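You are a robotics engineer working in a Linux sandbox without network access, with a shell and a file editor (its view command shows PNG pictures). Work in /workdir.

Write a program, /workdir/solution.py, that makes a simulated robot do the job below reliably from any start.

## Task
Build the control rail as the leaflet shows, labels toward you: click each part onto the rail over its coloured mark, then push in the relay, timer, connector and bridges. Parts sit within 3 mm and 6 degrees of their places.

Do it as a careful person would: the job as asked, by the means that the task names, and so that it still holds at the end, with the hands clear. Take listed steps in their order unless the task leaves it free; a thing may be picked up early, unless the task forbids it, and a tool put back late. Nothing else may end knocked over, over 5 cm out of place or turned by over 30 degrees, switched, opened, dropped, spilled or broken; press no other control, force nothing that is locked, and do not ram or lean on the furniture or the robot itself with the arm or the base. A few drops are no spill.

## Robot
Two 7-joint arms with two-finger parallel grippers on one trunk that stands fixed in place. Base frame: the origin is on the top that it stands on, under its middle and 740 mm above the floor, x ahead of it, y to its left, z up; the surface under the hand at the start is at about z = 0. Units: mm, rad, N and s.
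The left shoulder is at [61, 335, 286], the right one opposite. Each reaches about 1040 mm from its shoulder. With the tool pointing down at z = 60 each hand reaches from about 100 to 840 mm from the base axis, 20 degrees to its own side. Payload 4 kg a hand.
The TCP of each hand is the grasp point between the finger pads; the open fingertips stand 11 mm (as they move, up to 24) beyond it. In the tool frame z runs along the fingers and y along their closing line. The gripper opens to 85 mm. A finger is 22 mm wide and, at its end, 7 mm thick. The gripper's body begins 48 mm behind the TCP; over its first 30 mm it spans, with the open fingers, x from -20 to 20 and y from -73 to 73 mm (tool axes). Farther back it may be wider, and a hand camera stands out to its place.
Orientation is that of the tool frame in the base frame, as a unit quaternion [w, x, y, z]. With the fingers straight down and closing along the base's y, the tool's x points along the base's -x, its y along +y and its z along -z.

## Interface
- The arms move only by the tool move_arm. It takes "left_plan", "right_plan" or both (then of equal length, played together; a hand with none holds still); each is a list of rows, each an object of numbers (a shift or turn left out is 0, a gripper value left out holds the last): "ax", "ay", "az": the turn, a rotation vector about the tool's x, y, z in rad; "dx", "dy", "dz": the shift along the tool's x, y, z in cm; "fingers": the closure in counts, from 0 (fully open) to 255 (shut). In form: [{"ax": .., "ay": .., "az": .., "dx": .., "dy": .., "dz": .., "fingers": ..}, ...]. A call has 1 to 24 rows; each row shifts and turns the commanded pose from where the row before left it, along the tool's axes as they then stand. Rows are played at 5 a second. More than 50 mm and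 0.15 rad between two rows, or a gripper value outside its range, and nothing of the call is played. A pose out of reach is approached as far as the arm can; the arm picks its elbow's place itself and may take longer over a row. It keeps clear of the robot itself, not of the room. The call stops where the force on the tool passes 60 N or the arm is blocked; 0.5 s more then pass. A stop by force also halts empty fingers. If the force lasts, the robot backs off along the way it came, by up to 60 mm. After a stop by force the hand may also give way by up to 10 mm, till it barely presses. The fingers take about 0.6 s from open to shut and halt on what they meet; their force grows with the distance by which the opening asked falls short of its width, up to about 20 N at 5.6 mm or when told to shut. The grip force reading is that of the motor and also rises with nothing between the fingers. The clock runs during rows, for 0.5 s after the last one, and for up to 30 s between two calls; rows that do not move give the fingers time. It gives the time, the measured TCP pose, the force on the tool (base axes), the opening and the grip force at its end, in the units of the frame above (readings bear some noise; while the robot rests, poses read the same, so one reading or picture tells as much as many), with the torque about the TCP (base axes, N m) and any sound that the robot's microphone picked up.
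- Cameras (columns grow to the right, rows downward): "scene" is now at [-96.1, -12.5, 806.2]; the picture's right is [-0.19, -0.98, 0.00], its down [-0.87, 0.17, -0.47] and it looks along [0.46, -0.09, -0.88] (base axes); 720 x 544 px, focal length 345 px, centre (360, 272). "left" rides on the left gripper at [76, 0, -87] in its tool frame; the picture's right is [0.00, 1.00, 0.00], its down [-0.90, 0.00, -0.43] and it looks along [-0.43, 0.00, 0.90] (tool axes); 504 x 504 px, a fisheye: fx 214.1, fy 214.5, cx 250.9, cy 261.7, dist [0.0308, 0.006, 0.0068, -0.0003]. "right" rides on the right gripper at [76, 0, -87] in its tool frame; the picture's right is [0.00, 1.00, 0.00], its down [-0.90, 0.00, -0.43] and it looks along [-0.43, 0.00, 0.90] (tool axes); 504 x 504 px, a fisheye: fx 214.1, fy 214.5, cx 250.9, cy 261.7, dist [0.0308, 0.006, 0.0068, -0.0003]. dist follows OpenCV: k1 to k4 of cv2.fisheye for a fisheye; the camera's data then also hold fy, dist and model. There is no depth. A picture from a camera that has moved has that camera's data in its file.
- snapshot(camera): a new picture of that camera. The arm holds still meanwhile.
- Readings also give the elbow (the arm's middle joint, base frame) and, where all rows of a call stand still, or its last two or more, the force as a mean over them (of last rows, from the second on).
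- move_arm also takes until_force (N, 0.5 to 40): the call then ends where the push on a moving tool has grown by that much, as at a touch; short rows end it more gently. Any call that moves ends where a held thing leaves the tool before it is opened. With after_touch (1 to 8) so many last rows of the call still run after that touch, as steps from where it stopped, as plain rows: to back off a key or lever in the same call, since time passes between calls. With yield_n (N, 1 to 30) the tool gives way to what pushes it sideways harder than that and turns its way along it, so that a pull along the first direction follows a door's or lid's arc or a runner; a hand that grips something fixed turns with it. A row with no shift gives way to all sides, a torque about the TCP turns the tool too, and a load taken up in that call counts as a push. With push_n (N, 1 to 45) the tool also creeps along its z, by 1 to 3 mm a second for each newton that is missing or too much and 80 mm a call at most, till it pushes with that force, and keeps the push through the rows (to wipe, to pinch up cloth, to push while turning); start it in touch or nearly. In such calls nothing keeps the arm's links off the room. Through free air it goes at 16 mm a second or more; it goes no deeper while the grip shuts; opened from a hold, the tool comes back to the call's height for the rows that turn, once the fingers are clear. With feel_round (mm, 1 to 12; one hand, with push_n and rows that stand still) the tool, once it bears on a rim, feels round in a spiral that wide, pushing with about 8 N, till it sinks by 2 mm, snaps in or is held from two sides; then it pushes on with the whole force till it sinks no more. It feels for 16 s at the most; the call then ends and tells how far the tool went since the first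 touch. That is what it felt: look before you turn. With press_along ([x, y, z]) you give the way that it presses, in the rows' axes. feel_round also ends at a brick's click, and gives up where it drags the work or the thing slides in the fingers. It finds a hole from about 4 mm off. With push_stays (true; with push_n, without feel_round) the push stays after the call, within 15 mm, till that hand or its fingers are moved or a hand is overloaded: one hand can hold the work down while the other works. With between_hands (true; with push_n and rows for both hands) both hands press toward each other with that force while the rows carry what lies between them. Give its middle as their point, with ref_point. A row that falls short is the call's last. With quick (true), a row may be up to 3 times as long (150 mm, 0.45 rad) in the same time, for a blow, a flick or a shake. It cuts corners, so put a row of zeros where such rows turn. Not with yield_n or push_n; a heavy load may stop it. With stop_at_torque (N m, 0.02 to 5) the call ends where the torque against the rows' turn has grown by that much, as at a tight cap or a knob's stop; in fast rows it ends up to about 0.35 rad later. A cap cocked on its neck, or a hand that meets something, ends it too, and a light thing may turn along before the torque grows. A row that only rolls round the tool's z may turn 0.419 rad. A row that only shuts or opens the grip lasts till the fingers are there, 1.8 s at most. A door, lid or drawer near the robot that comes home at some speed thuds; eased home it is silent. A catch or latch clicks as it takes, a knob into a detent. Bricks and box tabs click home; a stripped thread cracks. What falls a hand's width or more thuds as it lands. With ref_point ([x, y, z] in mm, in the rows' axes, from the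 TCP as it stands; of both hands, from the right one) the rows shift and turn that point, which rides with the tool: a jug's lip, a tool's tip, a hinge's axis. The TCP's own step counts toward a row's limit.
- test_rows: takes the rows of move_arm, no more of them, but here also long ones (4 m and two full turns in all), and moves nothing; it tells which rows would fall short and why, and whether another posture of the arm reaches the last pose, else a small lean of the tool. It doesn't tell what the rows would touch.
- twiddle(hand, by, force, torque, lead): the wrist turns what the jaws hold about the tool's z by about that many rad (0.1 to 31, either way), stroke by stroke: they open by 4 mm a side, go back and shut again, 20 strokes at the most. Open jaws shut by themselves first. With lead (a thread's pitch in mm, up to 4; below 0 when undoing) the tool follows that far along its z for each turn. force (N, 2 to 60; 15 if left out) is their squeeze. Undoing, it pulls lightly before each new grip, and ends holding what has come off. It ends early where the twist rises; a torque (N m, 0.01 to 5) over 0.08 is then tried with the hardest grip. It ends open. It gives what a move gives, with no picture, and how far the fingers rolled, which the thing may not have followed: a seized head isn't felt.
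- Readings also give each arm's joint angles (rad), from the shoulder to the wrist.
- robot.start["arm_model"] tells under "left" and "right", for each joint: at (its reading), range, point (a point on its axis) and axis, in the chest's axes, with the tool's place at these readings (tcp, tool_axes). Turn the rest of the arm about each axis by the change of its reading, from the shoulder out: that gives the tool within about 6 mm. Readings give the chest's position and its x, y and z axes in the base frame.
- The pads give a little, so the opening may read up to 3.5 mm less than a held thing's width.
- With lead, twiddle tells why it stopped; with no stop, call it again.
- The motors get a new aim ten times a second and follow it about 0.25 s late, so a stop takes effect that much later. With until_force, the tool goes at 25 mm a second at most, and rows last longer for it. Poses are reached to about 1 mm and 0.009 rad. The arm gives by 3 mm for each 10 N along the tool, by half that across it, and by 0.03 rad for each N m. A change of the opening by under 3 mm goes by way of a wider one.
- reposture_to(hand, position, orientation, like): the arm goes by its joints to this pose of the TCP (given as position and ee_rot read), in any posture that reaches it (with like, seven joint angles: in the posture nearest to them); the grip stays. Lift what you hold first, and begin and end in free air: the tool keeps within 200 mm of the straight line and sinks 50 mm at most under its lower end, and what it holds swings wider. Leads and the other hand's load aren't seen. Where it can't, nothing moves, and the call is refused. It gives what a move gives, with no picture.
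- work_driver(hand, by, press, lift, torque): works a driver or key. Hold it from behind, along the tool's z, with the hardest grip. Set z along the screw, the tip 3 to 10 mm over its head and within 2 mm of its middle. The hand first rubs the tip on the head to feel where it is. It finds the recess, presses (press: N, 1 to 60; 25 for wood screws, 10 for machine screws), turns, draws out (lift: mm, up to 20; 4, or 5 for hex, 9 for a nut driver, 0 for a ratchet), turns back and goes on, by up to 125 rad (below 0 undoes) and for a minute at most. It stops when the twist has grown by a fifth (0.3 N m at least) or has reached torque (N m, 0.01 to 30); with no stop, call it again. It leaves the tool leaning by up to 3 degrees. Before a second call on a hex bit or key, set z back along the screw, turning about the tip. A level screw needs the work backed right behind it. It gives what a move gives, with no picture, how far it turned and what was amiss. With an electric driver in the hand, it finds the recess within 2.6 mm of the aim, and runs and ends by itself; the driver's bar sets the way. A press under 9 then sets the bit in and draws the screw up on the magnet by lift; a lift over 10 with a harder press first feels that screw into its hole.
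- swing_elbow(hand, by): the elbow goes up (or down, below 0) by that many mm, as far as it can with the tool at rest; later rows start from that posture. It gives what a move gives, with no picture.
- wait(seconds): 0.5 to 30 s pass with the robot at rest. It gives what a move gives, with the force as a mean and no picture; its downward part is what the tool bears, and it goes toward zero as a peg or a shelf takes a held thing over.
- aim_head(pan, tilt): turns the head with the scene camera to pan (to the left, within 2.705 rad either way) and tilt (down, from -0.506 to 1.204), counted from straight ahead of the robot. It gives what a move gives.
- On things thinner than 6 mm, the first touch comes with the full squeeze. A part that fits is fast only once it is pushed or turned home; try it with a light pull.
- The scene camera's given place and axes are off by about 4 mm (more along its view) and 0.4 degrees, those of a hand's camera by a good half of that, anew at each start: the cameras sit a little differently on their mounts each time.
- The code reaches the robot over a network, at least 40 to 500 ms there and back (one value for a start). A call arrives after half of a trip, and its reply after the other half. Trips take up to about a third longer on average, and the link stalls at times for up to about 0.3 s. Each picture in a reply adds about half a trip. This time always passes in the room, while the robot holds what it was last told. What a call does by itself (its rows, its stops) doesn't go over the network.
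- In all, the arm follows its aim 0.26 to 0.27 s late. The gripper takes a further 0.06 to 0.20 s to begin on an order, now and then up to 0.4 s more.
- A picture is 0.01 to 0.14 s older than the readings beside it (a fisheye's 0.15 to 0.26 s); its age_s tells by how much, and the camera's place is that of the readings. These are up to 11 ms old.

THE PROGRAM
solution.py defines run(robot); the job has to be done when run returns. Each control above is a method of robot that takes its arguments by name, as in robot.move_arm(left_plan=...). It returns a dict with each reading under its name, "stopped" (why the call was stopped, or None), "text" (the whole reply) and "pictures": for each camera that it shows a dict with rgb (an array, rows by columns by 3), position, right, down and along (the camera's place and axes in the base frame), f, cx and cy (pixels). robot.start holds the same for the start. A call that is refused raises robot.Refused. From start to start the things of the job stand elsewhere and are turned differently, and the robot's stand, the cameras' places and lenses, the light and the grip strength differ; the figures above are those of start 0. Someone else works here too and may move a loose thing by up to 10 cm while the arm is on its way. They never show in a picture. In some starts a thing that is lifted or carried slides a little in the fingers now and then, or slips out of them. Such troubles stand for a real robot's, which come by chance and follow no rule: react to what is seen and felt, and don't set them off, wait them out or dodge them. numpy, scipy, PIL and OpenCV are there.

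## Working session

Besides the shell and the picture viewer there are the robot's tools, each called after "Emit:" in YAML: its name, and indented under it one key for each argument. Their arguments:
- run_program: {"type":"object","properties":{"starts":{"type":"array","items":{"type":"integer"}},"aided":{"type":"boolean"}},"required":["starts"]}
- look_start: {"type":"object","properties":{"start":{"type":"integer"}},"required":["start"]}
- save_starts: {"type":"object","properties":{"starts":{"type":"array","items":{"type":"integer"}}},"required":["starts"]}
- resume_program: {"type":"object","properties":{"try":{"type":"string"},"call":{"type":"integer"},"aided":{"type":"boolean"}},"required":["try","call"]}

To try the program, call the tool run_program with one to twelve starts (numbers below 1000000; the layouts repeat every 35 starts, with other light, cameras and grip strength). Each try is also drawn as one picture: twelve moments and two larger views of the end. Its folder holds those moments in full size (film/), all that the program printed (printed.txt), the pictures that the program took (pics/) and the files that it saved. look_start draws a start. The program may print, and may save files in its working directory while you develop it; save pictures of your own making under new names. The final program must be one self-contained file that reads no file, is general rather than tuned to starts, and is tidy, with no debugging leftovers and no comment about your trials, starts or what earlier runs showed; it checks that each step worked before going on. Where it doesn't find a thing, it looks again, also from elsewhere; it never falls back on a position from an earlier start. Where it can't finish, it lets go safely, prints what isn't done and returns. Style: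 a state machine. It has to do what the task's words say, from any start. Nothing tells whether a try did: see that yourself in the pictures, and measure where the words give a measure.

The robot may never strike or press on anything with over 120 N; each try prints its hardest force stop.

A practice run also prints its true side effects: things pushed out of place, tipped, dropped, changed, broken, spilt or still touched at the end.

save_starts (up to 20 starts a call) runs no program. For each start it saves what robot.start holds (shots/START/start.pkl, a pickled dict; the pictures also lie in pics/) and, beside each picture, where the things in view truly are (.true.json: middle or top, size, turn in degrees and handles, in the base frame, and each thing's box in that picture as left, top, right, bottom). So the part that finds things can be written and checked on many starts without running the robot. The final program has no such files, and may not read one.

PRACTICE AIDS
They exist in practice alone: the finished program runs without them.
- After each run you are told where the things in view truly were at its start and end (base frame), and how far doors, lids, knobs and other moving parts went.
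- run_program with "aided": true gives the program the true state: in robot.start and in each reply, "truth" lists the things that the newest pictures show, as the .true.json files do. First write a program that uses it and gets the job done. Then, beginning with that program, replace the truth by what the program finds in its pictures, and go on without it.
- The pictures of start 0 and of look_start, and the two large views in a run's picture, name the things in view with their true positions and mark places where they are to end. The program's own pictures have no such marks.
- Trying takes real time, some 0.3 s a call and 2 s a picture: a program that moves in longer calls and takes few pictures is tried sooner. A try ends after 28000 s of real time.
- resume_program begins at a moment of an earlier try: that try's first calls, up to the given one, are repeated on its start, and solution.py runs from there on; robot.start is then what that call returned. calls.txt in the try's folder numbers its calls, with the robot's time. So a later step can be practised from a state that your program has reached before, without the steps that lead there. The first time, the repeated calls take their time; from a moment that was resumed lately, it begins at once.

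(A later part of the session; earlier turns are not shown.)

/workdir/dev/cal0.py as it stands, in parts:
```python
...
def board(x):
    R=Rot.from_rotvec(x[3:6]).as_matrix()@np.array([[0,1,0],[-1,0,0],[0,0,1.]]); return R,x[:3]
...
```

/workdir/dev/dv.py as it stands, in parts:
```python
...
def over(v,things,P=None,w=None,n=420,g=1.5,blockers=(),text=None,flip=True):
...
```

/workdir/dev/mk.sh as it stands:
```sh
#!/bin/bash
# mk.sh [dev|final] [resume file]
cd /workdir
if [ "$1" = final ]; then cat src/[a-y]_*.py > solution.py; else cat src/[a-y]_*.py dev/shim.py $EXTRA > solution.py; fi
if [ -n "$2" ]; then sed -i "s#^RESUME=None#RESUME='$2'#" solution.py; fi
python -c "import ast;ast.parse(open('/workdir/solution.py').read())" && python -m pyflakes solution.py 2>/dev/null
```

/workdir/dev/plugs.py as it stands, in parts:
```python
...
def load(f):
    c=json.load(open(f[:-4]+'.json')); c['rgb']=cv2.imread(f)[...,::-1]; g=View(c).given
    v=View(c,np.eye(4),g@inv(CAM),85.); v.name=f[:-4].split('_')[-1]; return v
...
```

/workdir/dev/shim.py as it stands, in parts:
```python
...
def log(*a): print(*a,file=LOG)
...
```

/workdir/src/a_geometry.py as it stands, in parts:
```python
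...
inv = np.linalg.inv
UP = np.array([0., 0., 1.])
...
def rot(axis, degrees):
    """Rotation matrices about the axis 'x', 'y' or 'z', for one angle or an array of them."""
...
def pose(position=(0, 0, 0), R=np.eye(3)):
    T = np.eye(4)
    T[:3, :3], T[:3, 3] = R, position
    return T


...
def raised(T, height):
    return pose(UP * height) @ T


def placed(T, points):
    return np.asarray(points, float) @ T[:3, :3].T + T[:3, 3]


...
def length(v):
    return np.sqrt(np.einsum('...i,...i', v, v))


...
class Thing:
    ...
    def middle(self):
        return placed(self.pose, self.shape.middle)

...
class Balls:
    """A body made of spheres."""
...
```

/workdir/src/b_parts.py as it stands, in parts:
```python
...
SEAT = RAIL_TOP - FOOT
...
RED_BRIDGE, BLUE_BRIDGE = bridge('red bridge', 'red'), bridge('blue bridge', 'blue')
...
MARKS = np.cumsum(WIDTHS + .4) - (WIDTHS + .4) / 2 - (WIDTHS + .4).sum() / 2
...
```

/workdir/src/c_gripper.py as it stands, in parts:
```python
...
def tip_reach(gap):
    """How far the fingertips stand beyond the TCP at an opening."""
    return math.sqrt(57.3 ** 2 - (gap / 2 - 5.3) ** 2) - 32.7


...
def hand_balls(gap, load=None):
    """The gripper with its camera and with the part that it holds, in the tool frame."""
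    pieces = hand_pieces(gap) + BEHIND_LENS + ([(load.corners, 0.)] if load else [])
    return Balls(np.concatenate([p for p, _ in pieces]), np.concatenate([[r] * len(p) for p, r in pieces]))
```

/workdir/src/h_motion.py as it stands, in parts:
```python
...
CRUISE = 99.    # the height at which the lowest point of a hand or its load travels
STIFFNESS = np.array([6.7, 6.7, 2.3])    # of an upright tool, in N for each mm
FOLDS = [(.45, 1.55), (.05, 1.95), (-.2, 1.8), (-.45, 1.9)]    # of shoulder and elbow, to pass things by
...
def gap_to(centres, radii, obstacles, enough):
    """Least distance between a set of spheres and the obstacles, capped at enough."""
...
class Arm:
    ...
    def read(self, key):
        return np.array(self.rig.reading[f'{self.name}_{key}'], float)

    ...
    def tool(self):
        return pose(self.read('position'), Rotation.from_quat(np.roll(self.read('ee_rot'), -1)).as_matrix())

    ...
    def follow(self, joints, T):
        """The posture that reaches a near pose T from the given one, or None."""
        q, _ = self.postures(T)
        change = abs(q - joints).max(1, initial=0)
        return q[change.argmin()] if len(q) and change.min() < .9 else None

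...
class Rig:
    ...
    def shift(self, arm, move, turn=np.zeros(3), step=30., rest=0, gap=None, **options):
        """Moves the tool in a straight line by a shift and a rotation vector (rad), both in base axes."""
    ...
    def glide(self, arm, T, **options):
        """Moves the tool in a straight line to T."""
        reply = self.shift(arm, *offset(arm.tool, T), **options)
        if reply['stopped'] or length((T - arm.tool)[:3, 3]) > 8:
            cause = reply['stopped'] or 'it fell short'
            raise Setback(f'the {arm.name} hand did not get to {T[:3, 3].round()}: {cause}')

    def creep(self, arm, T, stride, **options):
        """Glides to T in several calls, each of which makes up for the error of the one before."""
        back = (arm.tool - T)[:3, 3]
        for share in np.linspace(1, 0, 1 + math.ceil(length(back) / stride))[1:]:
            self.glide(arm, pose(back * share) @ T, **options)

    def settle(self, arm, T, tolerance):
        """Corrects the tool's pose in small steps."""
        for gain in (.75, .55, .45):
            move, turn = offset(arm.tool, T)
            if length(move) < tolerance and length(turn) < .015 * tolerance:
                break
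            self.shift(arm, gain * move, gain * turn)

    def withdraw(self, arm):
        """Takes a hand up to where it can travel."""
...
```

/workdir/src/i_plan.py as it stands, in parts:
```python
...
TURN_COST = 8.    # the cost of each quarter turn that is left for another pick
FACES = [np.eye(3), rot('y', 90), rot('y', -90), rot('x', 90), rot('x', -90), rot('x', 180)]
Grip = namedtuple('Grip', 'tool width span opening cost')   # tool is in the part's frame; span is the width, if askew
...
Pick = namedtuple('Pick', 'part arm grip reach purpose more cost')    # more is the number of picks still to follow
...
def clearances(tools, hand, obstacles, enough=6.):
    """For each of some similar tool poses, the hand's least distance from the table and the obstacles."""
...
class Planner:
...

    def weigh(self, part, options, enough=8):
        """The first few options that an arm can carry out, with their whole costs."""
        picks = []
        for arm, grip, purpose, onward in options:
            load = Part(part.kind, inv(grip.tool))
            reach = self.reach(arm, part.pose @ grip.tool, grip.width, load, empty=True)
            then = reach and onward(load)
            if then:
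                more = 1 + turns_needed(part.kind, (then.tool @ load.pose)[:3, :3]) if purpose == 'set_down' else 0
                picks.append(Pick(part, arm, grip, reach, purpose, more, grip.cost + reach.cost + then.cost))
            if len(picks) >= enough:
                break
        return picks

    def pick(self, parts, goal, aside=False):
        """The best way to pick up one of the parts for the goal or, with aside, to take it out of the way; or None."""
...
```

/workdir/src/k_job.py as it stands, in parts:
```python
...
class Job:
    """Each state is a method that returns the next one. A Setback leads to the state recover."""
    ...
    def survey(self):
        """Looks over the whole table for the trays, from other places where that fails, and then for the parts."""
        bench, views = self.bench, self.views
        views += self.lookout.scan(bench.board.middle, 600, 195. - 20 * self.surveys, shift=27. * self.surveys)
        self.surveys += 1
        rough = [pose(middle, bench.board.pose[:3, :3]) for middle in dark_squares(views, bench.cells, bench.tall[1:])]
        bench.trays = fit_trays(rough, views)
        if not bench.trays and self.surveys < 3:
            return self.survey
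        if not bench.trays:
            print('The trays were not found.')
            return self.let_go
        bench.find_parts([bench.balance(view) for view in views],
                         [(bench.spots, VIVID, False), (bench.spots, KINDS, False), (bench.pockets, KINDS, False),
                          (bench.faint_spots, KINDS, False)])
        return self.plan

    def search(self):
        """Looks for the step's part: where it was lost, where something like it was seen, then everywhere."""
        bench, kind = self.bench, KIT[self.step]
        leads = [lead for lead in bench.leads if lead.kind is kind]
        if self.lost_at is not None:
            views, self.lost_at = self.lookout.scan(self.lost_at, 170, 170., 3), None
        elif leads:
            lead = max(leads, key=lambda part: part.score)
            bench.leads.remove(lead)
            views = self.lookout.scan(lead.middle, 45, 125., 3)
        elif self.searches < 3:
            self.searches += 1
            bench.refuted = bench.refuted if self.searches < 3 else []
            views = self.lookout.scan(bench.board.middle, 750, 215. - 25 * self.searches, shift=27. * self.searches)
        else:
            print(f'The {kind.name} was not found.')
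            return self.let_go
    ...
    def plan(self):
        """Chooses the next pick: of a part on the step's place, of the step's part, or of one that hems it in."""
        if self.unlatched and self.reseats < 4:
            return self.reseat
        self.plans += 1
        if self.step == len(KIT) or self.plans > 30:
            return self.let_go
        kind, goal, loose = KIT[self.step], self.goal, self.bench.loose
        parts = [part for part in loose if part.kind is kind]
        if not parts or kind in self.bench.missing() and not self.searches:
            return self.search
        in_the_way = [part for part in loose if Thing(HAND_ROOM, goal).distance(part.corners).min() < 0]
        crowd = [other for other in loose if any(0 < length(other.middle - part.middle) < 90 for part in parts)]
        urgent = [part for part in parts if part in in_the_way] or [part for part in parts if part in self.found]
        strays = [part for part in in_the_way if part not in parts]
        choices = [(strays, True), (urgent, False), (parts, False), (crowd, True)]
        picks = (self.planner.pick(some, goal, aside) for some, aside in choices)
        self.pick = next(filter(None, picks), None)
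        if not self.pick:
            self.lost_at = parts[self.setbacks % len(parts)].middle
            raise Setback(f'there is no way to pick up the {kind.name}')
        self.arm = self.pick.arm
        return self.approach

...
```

View /workdir/v/a.png

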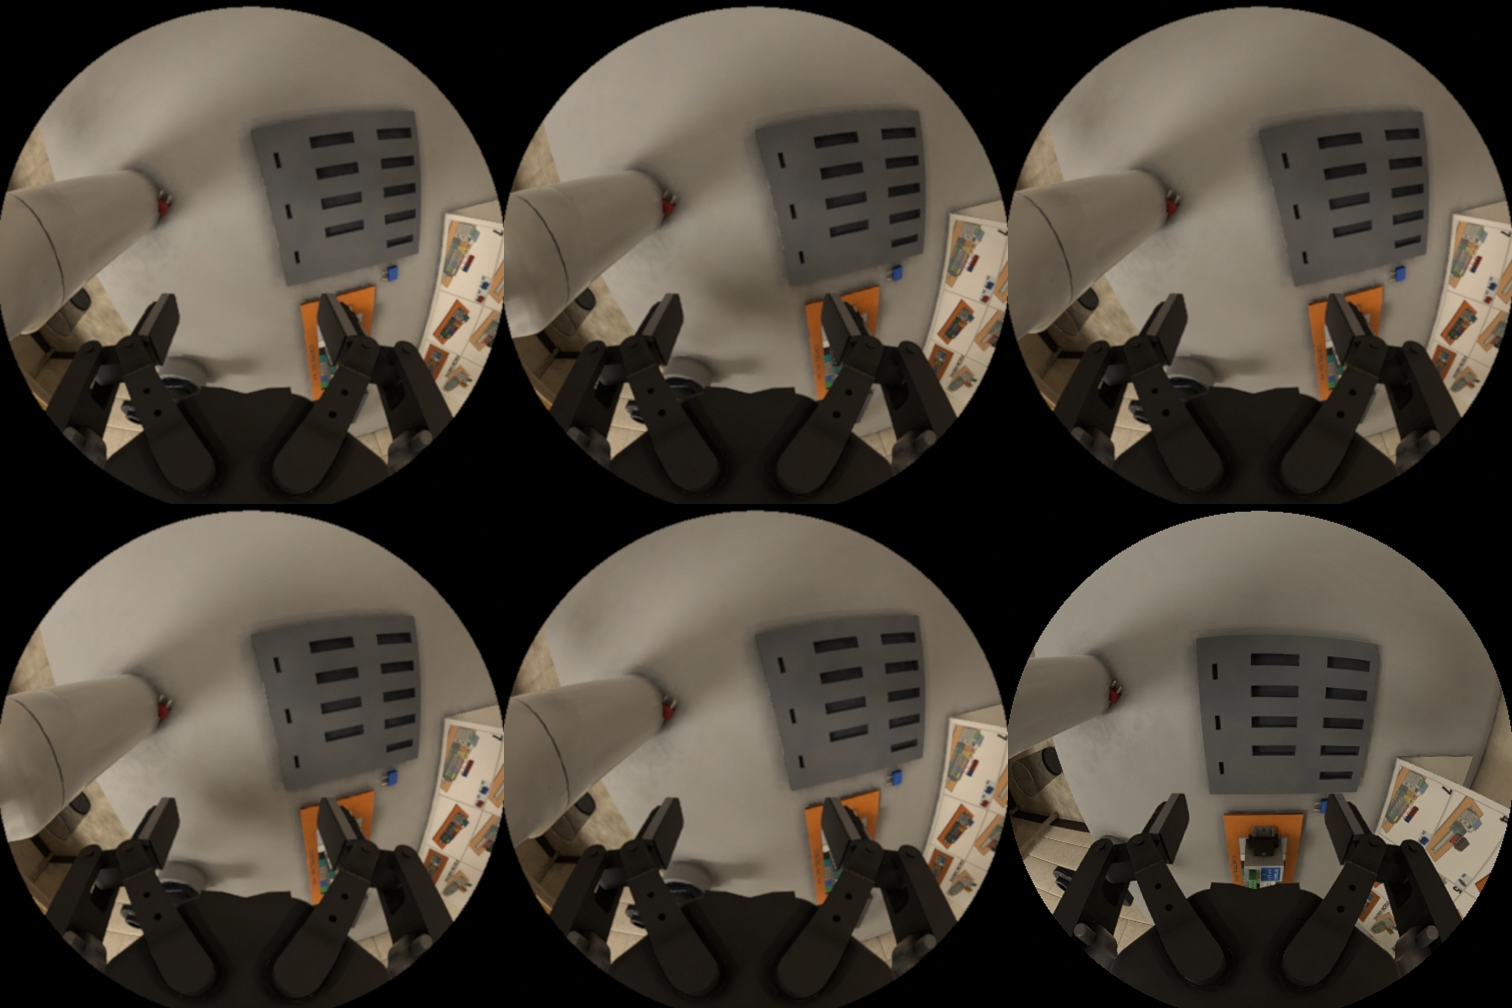

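```bash
cd /workdir && cat src/a_geometry.py | sed -n 1,135p; cat dev/shim.py
```

```text
"""Builds the control rail: finds the parts, clicks them onto the rail and plugs in the rest.

Lengths are in mm and angles in degrees, but for the joints (rad). A pose is a 4 x 4 matrix.
A part's own frame has its origin under its middle, x along the rail, y to its back and z up.
"""
import contextlib
import itertools
import math
from collections import Counter, namedtuple

import cv2
import numpy as np
from scipy.sparse.csgraph import dijkstra
from scipy.spatial.transform import Rotation

cv2.setNumThreads(1)
inv = np.linalg.inv
UP = np.array([0., 0., 1.])


# ------------------------------------------------------------------------------------ geometry

def rot(axis, degrees):
    """Rotation matrices about the axis 'x', 'y' or 'z', for one angle or an array of them."""
    angle = np.radians(degrees)
    k = 'xyz'.index(axis)
    i, j = (k + 1) % 3, (k + 2) % 3
    R = np.zeros(np.shape(angle) + (3, 3))
    R[..., k, k] = 1
    R[..., i, i] = R[..., j, j] = np.cos(angle)
    R[..., j, i] = np.sin(angle)
    R[..., i, j] = -np.sin(angle)
    return R


def pose(position=(0, 0, 0), R=np.eye(3)):
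    T = np.eye(4)
    T[:3, :3], T[:3, 3] = R, position
    return T


def nudge(step):
    """The pose for a shift and a rotation vector (degrees), given as six numbers."""
    return pose(step[:3], Rotation.from_rotvec(np.radians(step[3:6])).as_matrix())


def offset(A, B):
    """The shift and the rotation vector (rad) that lead from one pose to another, in base axes."""
    return B[:3, 3] - A[:3, 3], Rotation.from_matrix(B[:3, :3] @ A[:3, :3].T).as_rotvec()


def raised(T, height):
    return pose(UP * height) @ T


def placed(T, points):
    return np.asarray(points, float) @ T[:3, :3].T + T[:3, 3]


def local(T, points):
    return (np.asarray(points, float) - T[:3, 3]) @ T[:3, :3]


def length(v):
    return np.sqrt(np.einsum('...i,...i', v, v))


def unit(v):
    return v / (length(v)[..., None] + 1e-9)


def angle_of(R):
    return math.degrees(math.acos(np.clip((np.trace(R[:3, :3]) - 1) / 2, -1, 1)))


def lean_of(direction):
    """Angle between a unit vector and straight up."""
    return math.degrees(math.acos(np.clip(direction[2], -1, 1)))


def heading(direction):
    return math.degrees(math.atan2(direction[1], direction[0]))


def facing_down(position, yaw, pitch=0):
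    """A tool pose; its camera lies opposite to the heading yaw, toward which pitch lifts the fingers."""
    return pose(position, rot('z', yaw) @ rot('y', 180 - pitch))


def grid(xs, ys, z=0.):
    X, Y = np.meshgrid(xs, ys, indexing='ij')
    return np.stack([X, Y, np.full(X.shape, float(z))], -1)


def spaced(a, b, step):
    """Evenly spaced points between a and b, the ends left out."""
    a, b = np.asarray(a, float), np.asarray(b, float)
    n = max(1, round(float(np.linalg.norm(b - a)) / step))
    return a + np.multiply.outer((np.arange(n) + .5) / n, b - a)


def box(x, y, z0, z1):
    """A box from two heights and its extent in x and y: a width about 0, or a pair of limits."""
    x, y = [(-v / 2, v / 2) if np.isscalar(v) else v for v in (x, y)]
    return (x[0], y[0], z0), (x[1], y[1], z1)


def outline(x, y, z):
    """The four sides of a level rectangle."""
    (x0, y0, _), (x1, y1, _) = box(x, y, z, z)
    corners = [(x0, y0, z), (x1, y0, z), (x1, y1, z), (x0, y1, z)]
    return list(zip(corners, corners[1:] + corners[:1]))


class Shape:
    """A union of boxes with printed lines on it, and sample points on its edges and faces."""

    def __init__(self, boxes, lines=(), step=3.):
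        self.lo, self.hi = np.array(boxes, float).transpose(1, 0, 2)
        self.bounds = np.array([self.lo.min(0), self.hi.max(0)])
        self.middle, self.size = self.bounds.mean(0), np.ptp(self.bounds, axis=0)
        self.radius = float(length(self.size)) / 2
        self.corners = np.array([c for lo, hi in boxes for c in itertools.product(*zip(lo, hi))], float)
        self.step = step
        self.hull = Shape([self.bounds], step=0) if len(boxes) > 1 else self
        if step:
            self._sample(lines, step)

    def _sample(self, lines, step):
        points, tangents, skin, normals = [], [], [], []
        for lo, hi in zip(self.lo, self.hi):
            for k in range(3):
                along, u, v = np.roll(np.eye(3), -k, 0)
                span = hi - lo
                around = .1 * np.array([u + v, u - v, v - u, -u - v])


# ---- dev shim
import pickle, os, time, traceback
np.set_printoptions(precision=2,suppress=True,linewidth=200)
LOG=open('log.txt','w',buffering=1); ST=dict(n=0,v=0,state='',job=None,truth=None)
def note(r):
    return ' | '.join(l for l in r['text'].split('\n') if not l.startswith(('time','left_','right_','chest','head','left joints','right joints')))
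def log(*a): print(*a,file=LOG)
class Rb:
    def __init__(s,r): s.r=r; s.start=r.start; s.Refused=r.Refused
    def __getattr__(s,k):
        def f(**kw):
            try: r=getattr(s.r,k)(**kw)
            except s.Refused as e: log('   REFUSED',k,kw.get('hand'),np.round(kw.get('position',0)),e,np.array(kw.get('like',0)),'from',ST['job'].rig.reading.get(kw.get('hand','left')+'_joint angles')); raise
            ST['n']+=1
            if r.get('truth'): ST['truth']=r['truth']
            if k!='snapshot':
                h=kw.get('hand') or ('left' if 'left_plan' in kw else 'right'); rows=kw.get(h+'_plan')
                d='' if not rows else '%dx[%s]'%(len(rows),' '.join('%.1f'%(10*sum(x.get(c,0) for x in rows)) for c in('dx','dy','dz')))+(' f%d'%rows[0]['fingers'] if 'fingers' in rows[0] else '')
                log('   %d %.0fs'%(ST['n'],r['time']),k[:4],h[0],d,{a:b for a,b in kw.items() if a not in('hand','position','like','orientation',h+'_plan')} or '',np.array(r[h+'_position']),'F',np.array(r[h+'_force']),'g',r[h+'_finger_gap'],r[h+'_grip_force'],note(r)[:160])
            return r
        return f
_bi=Bench.__init__
def bi(s,table,board,trays,leaflet): _bi(s,table,board,trays,leaflet); s.table,s.leaflet=table,leaflet
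Bench.__init__=bi
def dump(t): return dict(kind=t.kind.name,pose=t.pose,score=t.score,support=t.support,step=t.step)
def state_of(j):
    b=j.bench
    return dict(table=b.table,leaflet=b.leaflet,board=b.board.pose,trays=[(TRAYS.index(t.shape),t.pose) for t in b.trays],loose=[dump(p) for p in b.loose],fitted=[dump(p) for p in b.fitted],leads=[dump(p) for p in b.leads],
        arms={a.name:dict(mount=a.mount,load=a.load and dump(a.load),seen=a.seen and dump(a.seen),width=a.width,tool=a.tool,joints=a.joints,gap=a.gap) for a in j.rig.arms},arm=j.arm and j.arm.name,lost_at=j.lost_at,snaps=j.rig.snaps-j.rig.pops)
_look=Rig.look
def look(s,arm):
    v=_look(s,arm); j=ST['job']; ST['v']+=1
    log('   view',ST['v'],arm.name)
    pickle.dump(dict(jpg=cv2.imencode('.png',v.rgb)[1],given=v.given,pose=v.pose,focal=v.focal,centre=v.centre,lens=v.lens,tool=v.tool,gap=v.gap,arm=arm.name,other=v.bodies[-1].centres,other_r=v.bodies[-1].radii,truth=ST['truth'],state=ST['state'],job=state_of(j),call=ST['n']),open('v%03d.pkl'%ST['v'],'wb'))
    return v
Rig.look=look
def load_state(j,d):
    K={k.name:k for k in KINDS}
    def mk(x):
        p=Part(K[x['kind']],x['pose']); p.score,p.support,p.step=x['score'],x['support'],x['step']; return p
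    b=j.bench=Bench(d['table'],Thing(BOARD,d['board']),[Thing(TRAYS[k],T) for k,T in d['trays']],d['leaflet'])
    b.loose,b.fitted,b.leads=[[mk(x) for x in d[k]] for k in('loose','fitted','leads')]
    j.rig.room=b.tall; j.lookout,j.planner=Lookout(j.rig,b),Planner(j.rig,b); j.lost_at=d['lost_at']; j.rig.snaps=d.get('snaps',sum(p.kind not in BRIDGES for p in b.fitted))
    for a in j.rig.arms:
        x=d['arms'][a.name]; a.mount=x['mount']; a.load=x['load'] and mk(x['load']); a.width=x['width']; a.seen=x['seen'] and mk(x['seen'])
        if d['arm']==a.name: j.arm=a
def true_near(kind,P):
    c=[t for t in ST['truth'] or [] if t['name'].split()[-1]==kind.name.split()[-1] and 'centre' in t]
    return min(c,key=lambda t:length(np.array(t['centre'])-P),default=None)
_fl=Lookout.find_load
def fl(s,arm,view):
    r=_fl(s,arm,view); ac=unit(np.cross((0,1,0),arm.load.middle-CAMERA)); t=true_near(r.kind,arm.held.middle)
    log('   HELD',r.kind.name,ST['state'],'v',ST['v'],'across %.1f rot %.1f slip %.1f/%.1f sup %.2f'%((r.middle-arm.load.middle)@ac,np.degrees(offset(arm.load.pose,r.pose)[1][1]),slip(r,arm.load),slip(r,arm.seen) if arm.seen else -1,r.support),
        t and 'true %s tilt %s'%((local(arm.tool,t['centre'])-arm.load.middle).round(1),t.get('tilt')))
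    return r
Lookout.find_load=fl
_press=Job.press
def press(s,T):
    n=s.rig.snaps; r=_press(s,T); log('   PRESS',s.arm.load.kind.name,s.arm.name,r,'snap',s.rig.snaps-n,'pops',s.rig.pops,(s.bench.board.pose[:3,:3].T@(s.arm.tool-T)[:3,3]).round(1)); return r
Job.press=press
_verify=Job.verify
def verify(s):
    p=s.bench.fitted[-1]; a=local(s.bench.board.pose,p.pose[:3,3]); r=_verify(s); b=local(s.bench.board.pose,p.pose[:3,3]); m=MARKS[p.step] if p.step<13 else a[0]; t=true_near(p.kind,p.middle)
    log('   FIT',p.kind.name,'tool %.1f seen %.1f'%(a[0]-m,b[0]-m),t and 'true %s'%(local(p.pose,t['centre'])-p.shape.middle).round(1)); return r
verify.__name__='verify'; Job.verify=verify
RESUME=None
def run(robot):
    t0=time.process_time(); rb=Rb(robot)
    if RESUME:
        d=pickle.load(open(RESUME,'rb')); rb.start=dict(robot.start); rb.start.setdefault('arm_model',d['arm_model'])
    j=ST['job']=Job(rb); state=j.find_room
    if RESUME:
        load_state(j,d); j.lookout.field=d['field']; state=getattr(j,d['next']); ST['n']=d['call']
    while state:
        ST['state']=state.__name__
        log(state.__name__, KIT[j.step].name if j.bench and j.step<19 else '','cpu %.0f'%(time.process_time()-t0))
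        if state.__name__=='grasp':
            p=j.pick; log('   PICK',p.part.middle.round(),'up %.0f'%lean_of(p.part.pose[:3,2]),p.arm.name,p.purpose,'tip',placed(p.grip.tool,(0,0,tip_reach(p.grip.width))).round(1),'w',p.grip.width,p.grip.opening,'lean %.0f'%lean_of(-p.reach.tool[:3,2]),'cost %.1f'%p.cost,'seen %.2f %.0f'%(p.part.support,p.part.score))
        if state.__name__ in('plan','carry','hand_over','set_down','search'):
            try: pickle.dump(dict(state_of(j),next=state.__name__,call=ST['n'],arm_model=rb.start['arm_model'],field=None),open('s%04d.pkl'%ST['n'],'wb'))
            except Exception as e: log('nosave',e)
        try: state=state()
        except Setback as e: ST['sb']=ST.get('sb',0)+1; ST['sb']<9 and print('%s %d: %s'%(ST['state'],ST['n'],str(e)[:48])); log('SETBACK',e); state=j.recover
        except Exception:
            tb=traceback.format_exc(); print('BUG',ST['n'],tb[-600:]); log('BUG',tb); state=j.recover; ST['bugs']=ST.get('bugs',0)+1
            if ST['bugs']>4: break
        if RESUME and j.lookout.field is None and not any(a.load for a in j.rig.arms) and j.rig.arms[0].gap>80: j.lookout.field=_look(j.rig,j.rig.arms[0])
    print('sim %.0f s, cpu %.0f s, calls %d, views %d'%(j.rig.reading['time'],time.process_time()-t0,ST['n'],ST['v']))
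```

```bash
cd /workdir && sed -n 135,223p src/a_geometry.py; cat src/g_bench.py
```

```text
                around = .1 * np.array([u + v, u - v, v - u, -u - v])
                for i, j in itertools.product((0, 1), repeat=2):
                    a = lo + span * (i * u + j * v)
                    p = spaced(a, a + span * along, step)
                    p = p[(self.distance(p[:, None] + around) < 0).sum(1) % 2 == 1]
                    points += list(p)
                    tangents += [along] * len(p)
                for i, normal in enumerate((-along, along)):
                    a = lo + span * along * i
                    p = spaced(a, a + span * u, 2 * step)[:, None] + spaced(0 * a, span * v, 2 * step)
                    p = p.reshape(-1, 3)
                    p = p[self.distance(p + .1 * normal) > 0]
                    skin += list(p)
                    normals += [normal] * len(p)
        for a, b in lines:
            p = spaced(a, b, step)
            points += list(p)
            tangents += [unit(np.subtract(b, a, dtype=float))] * len(p)
        self.points, self.tangents = np.array(points), np.array(tangents)
        self.skin, self.normals = np.array(skin), np.array(normals)

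    def distance(self, points):
        """Signed distance of points, given in the shape's frame."""
        p = points[..., None, :]
        d = np.maximum(self.lo - p, p - self.hi)
        return (length(np.maximum(d, 0)) + np.minimum(d.max(-1), 0)).min(-1)

    def hides(self, eye, points, margin):
        """Which lines of sight pass through the boxes, grown by a margin."""
        enter, leave = 0., 1.
        for k in range(3):
            start = points[..., k, None]
            rate = 1 / (eye[..., k, None] - start + 1e-7)
            a, b = (self.lo[:, k] - margin - start) * rate, (self.hi[:, k] + margin - start) * rate
            enter, leave = np.maximum(enter, np.minimum(a, b)), np.minimum(leave, np.maximum(a, b))
        return (enter < leave).any(-1)


class Thing:
    """A shape at a pose."""

    def __init__(self, shape, T=np.eye(4)):
        self.shape, self.pose = shape, T

    @property
    def middle(self):
        return placed(self.pose, self.shape.middle)

    @property
    def corners(self):
        return placed(self.pose, self.shape.corners)

    def distance(self, points):
        return self.shape.distance(local(self.pose, points))

    def hides(self, eye, points, margin=.5):
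        """Which points it hides from the eye."""
        hidden = np.zeros(len(points), bool)
        near = sight_distance(self.middle[None], eye, points)[:, 0] < self.shape.radius + margin
        if near.any():
            hidden[near] = self.shape.hides(local(self.pose, eye), local(self.pose, points[near]), margin)
        return hidden


class Balls:
    """A body made of spheres."""

    def __init__(self, centres, radii):
        self.centres = np.asarray(centres, float)
        self.radii = np.broadcast_to(np.asarray(radii, float), self.centres.shape[:-1])

    def distance(self, points):
        squares = (points ** 2).sum(-1)[..., None] - 2 * points @ self.centres.T + (self.centres ** 2).sum(1)
        return (np.sqrt(np.maximum(squares, 0)) - self.radii).min(-1)

    def bottom(self, T):
        """The height of its lowest point when it is put at a pose."""
        return float((placed(T, self.centres)[:, 2] - self.radii).min())

    def hides(self, eye, points, margin=4.):
        return (sight_distance(self.centres, eye, points) < self.radii + margin).any(1)


def sight_distance(centres, eye, points):
    """How near each line from a point to the eye comes to each centre."""
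    rays, to = points - eye, centres - eye
    dots, squares = rays @ to.T, (rays ** 2).sum(1)[:, None] + 1e-9
    t = np.clip(dots / squares, 0, 1)
    return np.sqrt(np.maximum((to ** 2).sum(1) - 2 * t * dots + t * t * squares, 0))


# ------------------------------------------------------------------- what is where on the table

SURE = .42    # the support from which a find counts
BOARD_FLOORS, TRAY_FLOORS = [(BOARD_TOP, 0), (RAIL_TOP, 0)], [(TRAY_FLOOR, TRAY_TOP), (TRAY_TOP, 0)]


def rests(kind, usual):
    """The turns in which a kind lies on a level floor: the usual ones, or the rare ones."""
    faces = [np.eye(3), rot('x', 180), rot('y', 90), rot('x', 90), rot('y', -90), rot('x', -90)]
    for i, R in enumerate(faces[:4] if kind.two_way else faces):
        flat = abs(R[2]) @ kind.shape.size < kind.shape.size.min() + 1
        if usual == (flat or i == 0 and kind not in BRIDGES):
            yaws = np.arange(0, 180 if kind.two_way and i < 2 else 360, 6 if kind.shape.radius > 28 else 10)
            yield rot('z', yaws) @ R, abs(R[2]) @ kind.shape.size / 2


def leanings(kind):
    """Turns in coarse steps all round."""
    tilts = [rot('y', a) @ rot('z', b) for a in (35, 65, 115, 145) for b in range(0, 180 if kind.two_way else 360, 45)]
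    return np.concatenate([rot('z', np.arange(0, 360, 18)) @ R for R in tilts])


def best_views(views, place, blockers=(), count=3):
    """The views that show a place best, from different sides."""
    probes = place + np.array([(0, 0, 5), (16, 16, 5), (-16, 16, 5), (16, -16, 5), (-16, -16, 5)])
    ranks = {}
    for view in views:
        rank = length(view.eye - place) + length((view.eye - place)[:2])
        hidden = (~view.shows(probes, blockers)).sum() if rank < 850 else 5
        if hidden < 3:
            ranks[view] = rank + 120 * hidden
    chosen = []
    for view in sorted(ranks, key=ranks.get):
        if all(length(view.eye - other.eye) > 25 for other in chosen):
            chosen.append(view)
    return chosen[:count]


def climb(kind, T, patches, level):
    """Tilts and shifts a part for as long as the evidence for it grows."""
    turns = Rotation.from_rotvec(np.radians(list(itertools.product((-1, 0, 1), repeat=3))))
    best = -1e9
    for size, step in ((16, 2.5), (7, 1.3)):
        tilts = Rotation.from_rotvec(size * turns.as_rotvec()).as_matrix()
        for _ in range(4):
            (better, evidence), = sweep_shape(kind.shape, kind.paint, tilts @ T[:3, :3], placed(T, kind.shape.middle),
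                                              lattice(2 * step, step, 2 * step), patches, level)
            if evidence <= best:
                break
            T, best = better, evidence
    return T


def right_way_up(kind, T, views):
    """The pose of a block that stands on one of its ends, going by the marks on its top where near views show them."""
    over = pose(kind.shape.middle, rot('x', 180)) @ pose(-kind.shape.middle)
    upright = T if T[2, 2] > 0 else T @ over
    x, y, z = kind.shape.size
    face = placed(upright, grid(spaced(2.5 - x / 2, x / 2 - 2.5, 1), spaced(2.5 - y / 2, y / 2 - 2.5, 1), z))
    mottles = []
    for view in views:
        sight = view.eye - face.mean((0, 1))
        if length(sight) ** 3 < 290 ** 2 * sight[2] and view.shows(face.reshape(-1, 3)).all():
            colours = sample(view.rgb, view.project(face)).astype(float)
            detail = colours - cv2.GaussianBlur(colours, (0, 0), 3, borderType=cv2.BORDER_REFLECT)
            mottles.append(length(detail.std((0, 1))) / length(colours.mean((0, 1))))
    return T if not mottles else upright if max(mottles) > .04 else upright @ over


class Bench:
    """The table with the board, the trays, the leaflet and the parts."""

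    def __init__(self, table, board, trays, leaflet):
        self.board, self.trays = board, trays
        self.tall = room_bodies(table, leaflet)
        self.loose, self.fitted = [], []
        self.leads, self.refuted = [], []    # finds that are not sure, and finds that a closer look did not bear out
        (x0, x1), (y0, y1) = table
        self.cells = grid(np.arange(x0 + 15, x1 - 15, 5.), np.arange(y0 + 15, y1 - 15, 5.), 15.)

    @property
    def fixed(self):
        return [self.board] + self.trays + self.fitted

    def round_about(self, place, but=None):
        return [thing for thing in self.fixed + self.loose if thing is not but and thing.distance(place[None])[0] < 130]

    def balance(self, view):
        """Tells a view the bare table's colour in it."""
        points = self.cells[::4, ::4].reshape(-1, 3) * (1, 1, 0)
        points = points[np.argsort(length(points - view.eye))[:900]]
        for body in [self.board, self.tall[1]] + self.trays:
            points = points[body.shape.hull.distance(local(body.pose, points)) > 12]
        points = points[view.shows(points, self.tall[1:])][:400]
        if len(points) > 15:
            view.white = np.log(np.median(sample(view.rgb, view.project(points)), 0) + 6.)
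        return view

    def spots(self, views, least=.11):
        """Places with edges or colours that no known thing accounts for, the clearest first."""
        cells = self.cells.reshape(-1, 3)
        total, weight = np.zeros(len(cells)), np.full(len(cells), .15)
        for view in views:
            if view.cells is None:
                near = np.flatnonzero(length(cells - view.eye) < min(480, 2 * view.eye[2]))
                view.cells = near[view.shows(cells[near], self.tall[1:])]
                strength, direction = ridges(view.rgb)
                strength = np.maximum(strength - .3, 0)
                maps = np.dstack([strength, strength * np.cos(2 * direction), strength * np.sin(2 * direction),
                                  np.isin(colour_names(view.rgb, view.white), range(2, DIM))]) * view.free[..., None]
                view.signs = sample(cv2.GaussianBlur(maps, (0, 0), 2), view.project(cells[view.cells]))
            signs = np.zeros((len(cells), 4), np.float32)
            signs[view.cells] = view.signs
            for thing in self.fixed + self.loose:
                covered = Thing(thing.shape.hull, thing.pose).hides(view.eye, cells[view.cells], 4)
                signs[view.cells[covered], :3 if thing in self.trays else 4] = 0
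            signs = cv2.GaussianBlur(signs.reshape(len(self.cells), -1, 4), (0, 0), 2.2).reshape(-1, 4)[view.cells]
            corners = np.maximum(signs[:, 0] - length(signs[:, 1:3]), 0)
            share = np.minimum(330 / length(cells[view.cells] - view.eye), 1.2) ** 4
            total[view.cells] += share * np.sqrt(corners + .15 * signs[:, 3] ** 2)
            weight[view.cells] += share
        level = cv2.GaussianBlur((total / weight).reshape(self.cells.shape[:2]), (0, 0), 1.8).ravel()
        known = set(self.loose)
        while level.max() > least:
            place = cells[level.argmax()]
            yield place
            level[length(cells - place) < 27] = 0
            for part in set(self.loose) - known:
                near = np.flatnonzero(level > least)
                level[near[part.distance(cells[near]) < 28]] = 0
            known = set(self.loose)

    def floors(self, place, span):
        """The heights on which a part near a place may stand, each with the height that hides it."""
        found, bare = [], True
        for thing in [self.board] + self.trays:
            outside = (abs(local(thing.pose, place) - thing.shape.middle) - thing.shape.size / 2)[:2].max()
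            bare &= outside > -span
            if outside < 0:
                found += BOARD_FLOORS if thing is self.board else TRAY_FLOORS
        if abs(local(self.board.pose, place)[1]) < 20 and (BOARD_TOP, 0) in found:
            tops = {round(part.corners[:, 2].max()) for part in self.fitted if length((part.middle - place)[:2]) < 25}
            found += [(height, 0) for height in tops | {SEAT}]
        return [(0., 0.)] * bool(bare) + found

    def appraise(self, kind, T, views, patches, level, freedom, others):
        """Fits a part to the views; gives it with the evidence for it, or None if it cannot be so."""
        T, support = fit(kind.shape, T, views, others, freedom, (4, 2.5))
        if kind in BLOCKS and abs(T[2, 2]) > .9:
            T = right_way_up(kind, T, views)
        part = Part(kind, T)
        skin = placed(T, kind.shape.skin)
        room = gap_to(skin, np.zeros(len(skin)), self.fixed, skin[:, 2].min())
        room = gap_to(skin, np.full(len(skin), -12.), MAST + self.tall, room)
        colour = colour_match(kind, T, views, others)
        if not -3 < room < 3 or support < .3 or colour < (-.2 if kind.colour in ('plain', 'dark') else .25):
            return None
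        (_, score), = sweep_shape(kind.shape, kind.paint, T[None, :3, :3], part.middle, lattice(1, 1), patches, level)
        part.score, part.support = score * (.5 + support) * (1 if freedom is ON_PLANE else .9), support
        return part

    def identify(self, place, views, kinds, thorough=False, but=None):
        """The part of one of these kinds that the views show best near a place, or None."""
        others = self.round_about(place, but)
        patches = [Patch(view, place + UP * 5, 70) for view in views]
        for patch, tray in itertools.product(patches, self.trays):
            if tray.distance(place[None])[0] < 50:
                patch.discount(tray)
        present = np.mean([patch.colour_areas() for patch in patches], 0) > 25
        guesses = []
        for kind in kinds:
            if present[COLOURS.index('blue' if kind is SUPPLY and not thorough else kind.colour)]:
                shifts = lattice(12 if but else 8 + .55 * kind.shape.radius, 2.3)
                lying = [*rests(kind, True), *(rests(kind, False) if thorough else ())]
                for (floor, level), (turns, height) in itertools.product(self.floors(place, 25), lying):
                    middle = (*place[:2], floor + height)
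                    found = sweep_shape(kind.shape, kind.paint, turns, middle, shifts, patches, level, 2)
                    guesses += [(evidence, kind, T, level) for T, evidence in found]
        guesses.sort(key=lambda guess: -guess[0])
        guesses = [guess for guess in guesses if guess[0] > max(10, .5 * guesses[0][0])]
        parts = [self.appraise(kind, T, views, patches, level, ON_PLANE, others) for _, kind, T, level in guesses[:6]]
        if thorough and guesses:
            _, kind, T, _ = guesses[0]
            middle = placed(T, kind.shape.middle)
            level = max(level for _, level in self.floors(middle, 0))
            starts = sweep_shape(kind.shape, kind.paint, leanings(kind), middle, lattice(8, 2.6, 8), patches, level, 5)
            for T in [T for T, _ in starts] + [T for _, other, T, _ in guesses[:3] if other is kind]:
                better = climb(kind, T, patches, level)
                parts.append(self.appraise(kind, better, views, patches, level, ANY_WAY, others))
        return max(filter(None, parts), key=lambda part: part.score, default=None)

    def confirm(self, part, views):
        """Tells whether the views show a loose part about where it was, and corrects its pose."""
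        others = self.round_about(part.middle, part)
        patches = [Patch(view, part.middle, 70) for view in views]
        level = max(level for _, level in self.floors(part.middle, 0))
        turns = rot('z', np.arange(-12, 13, 4)) @ part.pose[:3, :3]
        (near, _), = sweep_shape(part.shape, part.kind.paint, turns, part.middle, lattice(8, 1.3), patches, level)
        guesses = [part.pose, near] + [near @ pose(R=rot('z', 180))] * (not part.kind.two_way)
        finds = [self.appraise(part.kind, T, views, patches, level, ON_PLANE, others) for T in guesses]
        if not any(found and found.support > .52 for found in finds):
            finds.append(self.identify(part.middle, views, [part.kind], but=part))
        best = max(filter(None, finds), key=lambda found: found.score, default=None)
        if best is None or best.support < SURE - .04 or best.score < 20:
            return False
        part.pose, part.score, part.support = best.pose, best.score, best.support
        return True

    def follow_board(self, views, held=()):
        """Tells whether the views show the board, and corrects its pose."""
        reach = (8, 5, 2.5, 2)
        T, support = fit(BOARD, self.board.pose, views, [*self.fitted, *self.loose, *held], reach=reach)
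        guesses = [find_board(view) for view in views if support < .5]
        finds = [fit(BOARD, guess, views, held, reach=reach) for guess in guesses if guess is not None]
        T, support = max(finds + [(T, support)], key=lambda found: found[1])
        if support > .45:
            for part in self.fitted:
                part.pose = T @ inv(self.board.pose) @ part.pose
            self.board.pose = T
        return support > .45

    def review(self, views):
        """Brings what is known up to date with new views, where they show it."""
        seen = best_views(views, self.board.middle, self.tall[1:])
        if seen:
            self.follow_board(seen)
        for tray in self.trays:
            seen = best_views(views, tray.middle, self.tall[1:])
            T, support = fit(tray.shape, tray.pose, seen, self.loose, reach=(8, 5, 2.5))
            if len(seen) > 1 and support < .45:
                T, support = find_tray(tray.shape, tray.pose, seen, 110, 30)
            tray.pose = T if support > .45 else tray.pose
        for part in self.loose + self.leads:
            seen = best_views(views, part.middle, self.tall[1:])
            if len(seen) > 1 and (part in self.leads or not self.confirm(part, seen)):
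                (self.leads if part in self.leads else self.loose).remove(part)

    def missing(self):
        """The kinds of the kit's parts that are not accounted for."""
        return list(Counter(KIT) - Counter(part.kind for part in self.loose + self.fitted))

    def faint_spots(self, views):
        return self.spots(views, .06)

    def pockets(self, _):
        return [placed(tray.pose, (x, y, 15)) for tray in self.trays for x, y, _, _ in POCKETS[TRAYS.index(tray.shape)]]

    def tops(self, _):
        return [p for thing in [self.board] + self.trays for p in placed(thing.pose, grid(*(
            spaced(a, b, 36) for a, b in thing.shape.bounds.T[:2]), 15).reshape(-1, 3))]

    def find_parts(self, views, rounds):
        """Adds the missing parts that the views show. Each round names places, kinds and thoroughness."""
        for places, kinds, thorough in rounds:
            for place in places(views) if set(kinds) & set(self.missing()) else ():
                wanted = [kind for kind in self.missing() if kind in kinds]
                if not wanted:
                    break
                seen = best_views(views, place, self.tall[1:])
                if seen and all(part.distance(place[None])[0] > 6 for part in self.loose):
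                    part = self.identify(place, seen, wanted, thorough=thorough)
                    if part and not thorough and (part.support < .52 or part.kind in BRIDGES and part.middle[2] > 6):
                        part = self.identify(part.middle, best_views(views, part.middle, self.tall[1:]) or seen, wanted,
                                             thorough=part.kind in BRIDGES) or part
                    if part and self.doubts(part) < (3 if part.support > SURE + .08 else 2):
                        self.admit(part)

    def doubts(self, part):
        """How often the same find was not borne out."""
        return sum(other.kind is part.kind and length(other.middle - part.middle) < 6 for other in self.refuted)

    def refute(self, part):
        """Notes that a find was not borne out, and tells how often that was so."""
        self.refuted.append(Part(part.kind, part.pose))
        return self.doubts(part)

    def admit(self, part):
        """Takes up a find in place of weaker ones in the same space; a weak one is only a lead."""
        sure = bool(part.support > SURE and part.score > 25)
        skin = placed(part.pose, part.shape.skin)
        rivals = [other for other in self.loose + self.leads
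                  if other.distance(skin).min() < -3 or length(other.middle - part.middle) < 8]
        if all((sure, part.score) > (other in self.loose, other.score) for other in rivals):
            self.loose = [other for other in self.loose if other not in rivals] + [part] * sure
            self.leads = [other for other in self.leads if other not in rivals] + [part] * (not sure)
```

```bash
cd /workdir && grep -n "def room_bodies" -A16 src/f_room.py; cat dev/replay.py | head -70; ls runs/*/s0*.pkl 2>/dev/null | tail -3; ls dev
```

```text
100:def room_bodies(table, leaflet):
101-    """The walls behind and beside the table, and the leaflet with its stand."""
102-    (x0, x1), (y0, y1) = table
103-    walls = Shape([box((x1 - 5, x1 + 300), (y0 - 300, y1 + 600), -100, 2000),
104-                   box((x0 - 600, x1), (y0 - 300, y0 + 5), -100, 2000)], step=0)
105-    return [Thing(walls), Thing(Shape([box(442, (-6, 150), -80, 305)], step=0), leaflet)]
106-
107-
108-def calibrate(views, board):
109-    """Finds how a hand's camera sits on its mount, from views of the board. Gives that and the board's pose."""
110-    mount = np.eye(4)
111-    for span in (9, 6, 4, 2.5, 2):
112-        slopes, offsets, strengths = [], [], []
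113-        for view in views:
114-            view.pose = view.given @ mount
115-            index, pixels, normals = view.edges_of(BOARD, board)
116-            points = placed(board, BOARD.points[index])
from dv import *
from PIL import Image
def picture(f):
    d=json.load(open(f[:-4]+'.json')); d['rgb']=np.array(Image.open(f).convert('RGB')); return d
def scene_of(d): return View(picture(d+'/pics/000_scene.png'))
def handview(f,mount=np.eye(4)):
    p=picture(f); v=View(p)
    cam=pose(CAMERA,np.array([[0,1,0],[-.9011,0,-.4336],[-.4336,0,.9011]]).T)
    tool=v.given@inv(cam)
    cols=[chain_of_balls((60,y,0),(60,y,285.7),51.,18.) for y in (330,-330)]
    v=View(p,mount,tool,85.,MAST+cols); v.name=f.split('_')[-1][:-4]; v.n=int(f.split('/')[-1][:3]); return v
def survey_views(d,board):
    fs=[f for f in sorted(glob.glob(d+'/pics/*.png')) if '/000_' not in f and 'scene' not in f]
    V=[handview(f) for f in fs[:34]]
    for name in ('left','right'):
        own=[v for v in V if v.name==name]; cal=own[:3]
        guesses=[T for T in map(find_board,cal) if T is not None]
        mount,T,s=max((calibrate(cal,g) for g in guesses[:1]+[board]),key=lambda x:x[2])
        for v in own: v.pose=v.given@mount
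    k=6
    while k<len(V) and abs(V[k].eye[2]-282)<6: k+=1
    return V[:k],T
runs/022_start98/s0923.pkl
runs/022_start98/s0940.pkl
runs/022_start98/s0968.pkl
L
base0.py
base1.py
cal0.py
cal1.py
cams0.pkl
dims.py
dims2.py
dv.py
endsheet.py
ex1.py
ex2.py
ex3.py
ex4.py
ex5.py
ex6.py
ex7.py
ex8.py
ex9.py
exlib.py
exp_bridge.py
exp_zone.py
fake.py
force_low.py
kin0.py
lint.py
mk.sh
plugs.py
probe_plugs.py
probe_state.py
replay.py
room0.py
shim.py
sv1.py
vt.py
```

```bash
cd /workdir && cp -r src bak_src_0815 && python - <<'EOF'
def edit(p, pairs):
    s=open(p).read()
    for a,b in pairs:
        assert s.count(a)==1,a
        s=s.replace(a,b)
    open(p,'w').write(s)
edit('src/i_plan.py',[
("""FACES = [""","""DRAG = 50.        # how far a part that cannot be gripped is drawn into the open
FACES = ["""),
("""    def weigh(self, part, options, enough=8):
""","""    def ways_to_drag(self, part, obstacles):
        \"\"\"The level shifts by which a part can slide and stay on the table, those into most room first.\"\"\"
        skin = placed(raised(part.pose, 2), part.shape.skin)

        def room(points, enough):
            return gap_to(points, np.zeros(len(points)), obstacles, enough)

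        ways = [way for way in DRAG * rot('z', np.arange(0, 360, 20))[:, :, 0]
                if length((self.bench.cells - part.middle - way)[..., :2]).min() < 5
                and all(room(skin + share * way, 0) > room(skin, 0) - 1 for share in (.1, .25, .5, .75, 1))]
        return sorted(ways, key=lambda way: -room(part.middle + way + UP * np.array([[15], [30]]), 90))

    def picks_to_drag(self, part):
        \"\"\"Picks in which the shut fingertips press on a part's top. Their reach is that of the drag's end.\"\"\"
        obstacles = [Balls(thing.centres, thing.radii - SPARE) if isinstance(thing, Balls) else thing
                     for thing in self.obstacles(part.middle, part)]
        skin, hand = placed(part.pose, part.shape.skin), hand_balls(0)
        top = skin[skin[:, 2] > skin[:, 2].max() - 1.5]
        for way, yaw, lean in itertools.product(self.ways_to_drag(part, obstacles)[:2], range(0, 360, 20), (0, 30, 45)):
            for R in rot('z', yaw) @ rot('x', [180 - lean, 180 + lean][:1 + bool(lean)]):
                tip = R @ (0, -7.5 * np.sign(R[2, 1].round(3)), tip_reach(0))
                tools = np.array([pose(point - tip, R) for point in top])
                room = np.min([clearances(pose(share * way) @ tools, hand, obstacles) for share in (0, .3, .6, 1)], 0)
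                costs = 4 / np.maximum(room, .01) + length(top - top.mean(0)) / 8 + lean / 45
                T, cost = tools[costs.argmin()], costs.min()
                for arm in self.rig.arms if room[costs.argmin()] > 1 else ():
                    reach = self.reach(arm, pose(way + 6 * UP) @ T, 0, None, empty=True)
                    if reach and arm.follow(reach.joints, T) is not None:
                        grip = Grip(inv(part.pose) @ T, 0, 0, 0, cost)
                        yield Pick(part, arm, grip, reach, 'drag', 1, cost + reach.cost)

    def weigh(self, part, options, enough=8):
"""),
])
edit('src/h_motion.py',[
("""STIFFNESS = np""","""SPARE = 4.      # by so much, at least, the spheres of the columns and the mast are too large
STIFFNESS = np"""),
])
edit('src/k_job.py',[
("""        self.pick = next(filter(None, picks), None)
""","""        drags = (pick for part in parts for pick in self.planner.picks_to_drag(part))
        self.pick = next(filter(None, picks), None) or min(drags, key=lambda pick: pick.cost, default=None)
"""),
("""            return self.plan
        return self.grasp
""","""            return self.plan
        return self.drag if self.pick.purpose == 'drag' else self.grasp

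    def drag(self):
        \"\"\"Draws a part that cannot be gripped where it lies into the open, under the shut fingertips.\"\"\"
        rig, arm, part, end = self.rig, self.arm, self.pick.part, self.pick.reach.tool
        T = part.pose @ self.pick.grip.tool
        way = (end - T)[:3, 3] * (1, 1, 0)
        self.lost_at = part.middle + way / 2
        rig.grip(arm, 0)
        rig.glide(arm, pose(way + 6 * UP) @ T, until_force=6)
        rig.creep(arm, raised(T, 5), 16, step=3, until_force=4)
        rig.settle(arm, raised(T, 5), .9)
        rig.shift(arm, -10 * UP, step=.6, until_force=2.5)
        rig.shift(arm, way, step=3, until_force=15)
        rig.withdraw(arm)
        return self.search
"""),
])
EOF
cat > dev/force_drag.py <<'EOF'


# Test hook: goes for the red bridge nearest to the left column first; ends when it is set down or handed over.
Job.step = property(lambda self: 16)
Job.goal = property(lambda self: self.bench.board.pose @ pose((MARKS[4] + 6, 0, SEAT + 35)))
_plan2 = Job.plan
def plan(self):
    reds = [p for p in self.bench.loose if p.kind is RED_BRIDGE]
    for p in reds:
        if length(p.middle - (142, 259, 5)) > 150:
            p.kind = BLUE_BRIDGE
    self.searches = 1
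    nxt = _plan2(self)
    p = self.pick
    if p: log('   PLAN', p.purpose, p.arm.name, p.part.middle.round(1), 'cost %.1f' % p.cost, (p.part.pose @ p.grip.tool).round(2), p.reach.tool[:3, 3].round())
    return nxt
plan.__name__ = 'plan'
Job.plan = plan
def carry(self):
    print('got it', self.arm.load.kind.name)
    return self.let_go
Job.carry = carry
EOF
EXTRA=dev/force_drag.py dev/mk.sh dev
```

```text
(no output)
```

Emit:
run_program:
  starts: [3532]
  aided: true

```text
start 3532: the program ran to its end; ended at 3703 s after 2070 calls; force stops 0; side effects: none; picture: runs/045_start3532/film.png
truly, at the start (base frame, mm): red bridge middle [142.0, 259.0, 5.0], turned -50.0 degrees; red bridge middle [415.0, 77.0, 5.0], turned 66.0 degrees; blue bridge middle [400.0, 138.0, 5.0], turned 94.0 degrees; power supply middle [471.0, -336.0, 28.0], turned 62.0 degrees; circuit breaker middle [319.0, -376.0, 36.0], turned -95.0 degrees; black relay socket middle [164.0, -123.0, 14.0], turned 61.0 degrees; teal timer socket middle [486.0, -442.0, 14.0], turned 58.0 degrees; grey rail terminal middle [215.0, 403.0, 23.0], turned 147.0 degrees; grey rail terminal middle [103.0, 88.0, 23.0], turned 38.0 degrees; grey rail terminal middle [559.0, 294.0, 23.0], turned 159.0 degrees; grey rail terminal middle [430.0, -4.0, 23.0], turned 18.0 degrees; blue rail terminal middle [387.0, 424.0, 23.0], turned -105.0 degrees; blue rail terminal middle [460.0, 235.0, 23.0], turned -176.0 degrees; green rail terminal middle [145.0, 198.0, 23.0], turned 108.0 degrees; green rail terminal middle [178.0, 79.0, 23.0], turned 50.0 degrees; end stop middle [143.0, 308.0, 19.0], turned -118.0 degrees
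truly, at the end (base frame, mm): red bridge middle [579.0, -335.0, 5.0], turned -44.0 degrees; red bridge middle [415.0, 77.0, 5.0], turned 66.0 degrees; blue bridge middle [400.0, 138.0, 5.0], turned 94.0 degrees; power supply middle [471.0, -336.0, 28.0], turned 62.0 degrees; black relay socket middle [164.0, -123.0, 14.0], turned 61.0 degrees; teal timer socket middle [486.0, -442.0, 14.0], turned 58.0 degrees; grey rail terminal middle [215.0, 403.0, 23.0], turned 147.0 degrees; grey rail terminal middle [103.0, 88.0, 23.0], turned 38.0 degrees; grey rail terminal middle [559.0, 294.0, 23.0], turned 159.0 degrees; grey rail terminal middle [430.0, -4.0, 23.0], turned 18.0 degrees; blue rail terminal middle [387.0, 424.0, 23.0], turned -105.0 degrees; blue rail terminal middle [460.0, 235.0, 23.0], turned -176.0 degrees; green rail terminal middle [145.0, 198.0, 23.0], turned 108.0 degrees; green rail terminal middle [178.0, 79.0, 23.0], turned 50.0 degrees; end stop middle [143.0, 308.0, 19.0], turned -118.0 degrees; orange relay middle [427.0, -107.0, 18.0], turned 149.0 degrees
Not done: not fitted: power supply, breaker, black socket, teal socket, grey terminal, grey terminal, grey terminal, grey terminal, blue terminal, blue terminal, green terminal, green terminal, end stop, relay, timer, connector, red bridge, red bridge, blue bridge.
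sim 3702 s, cpu 204 s, calls 2070, views 632
```

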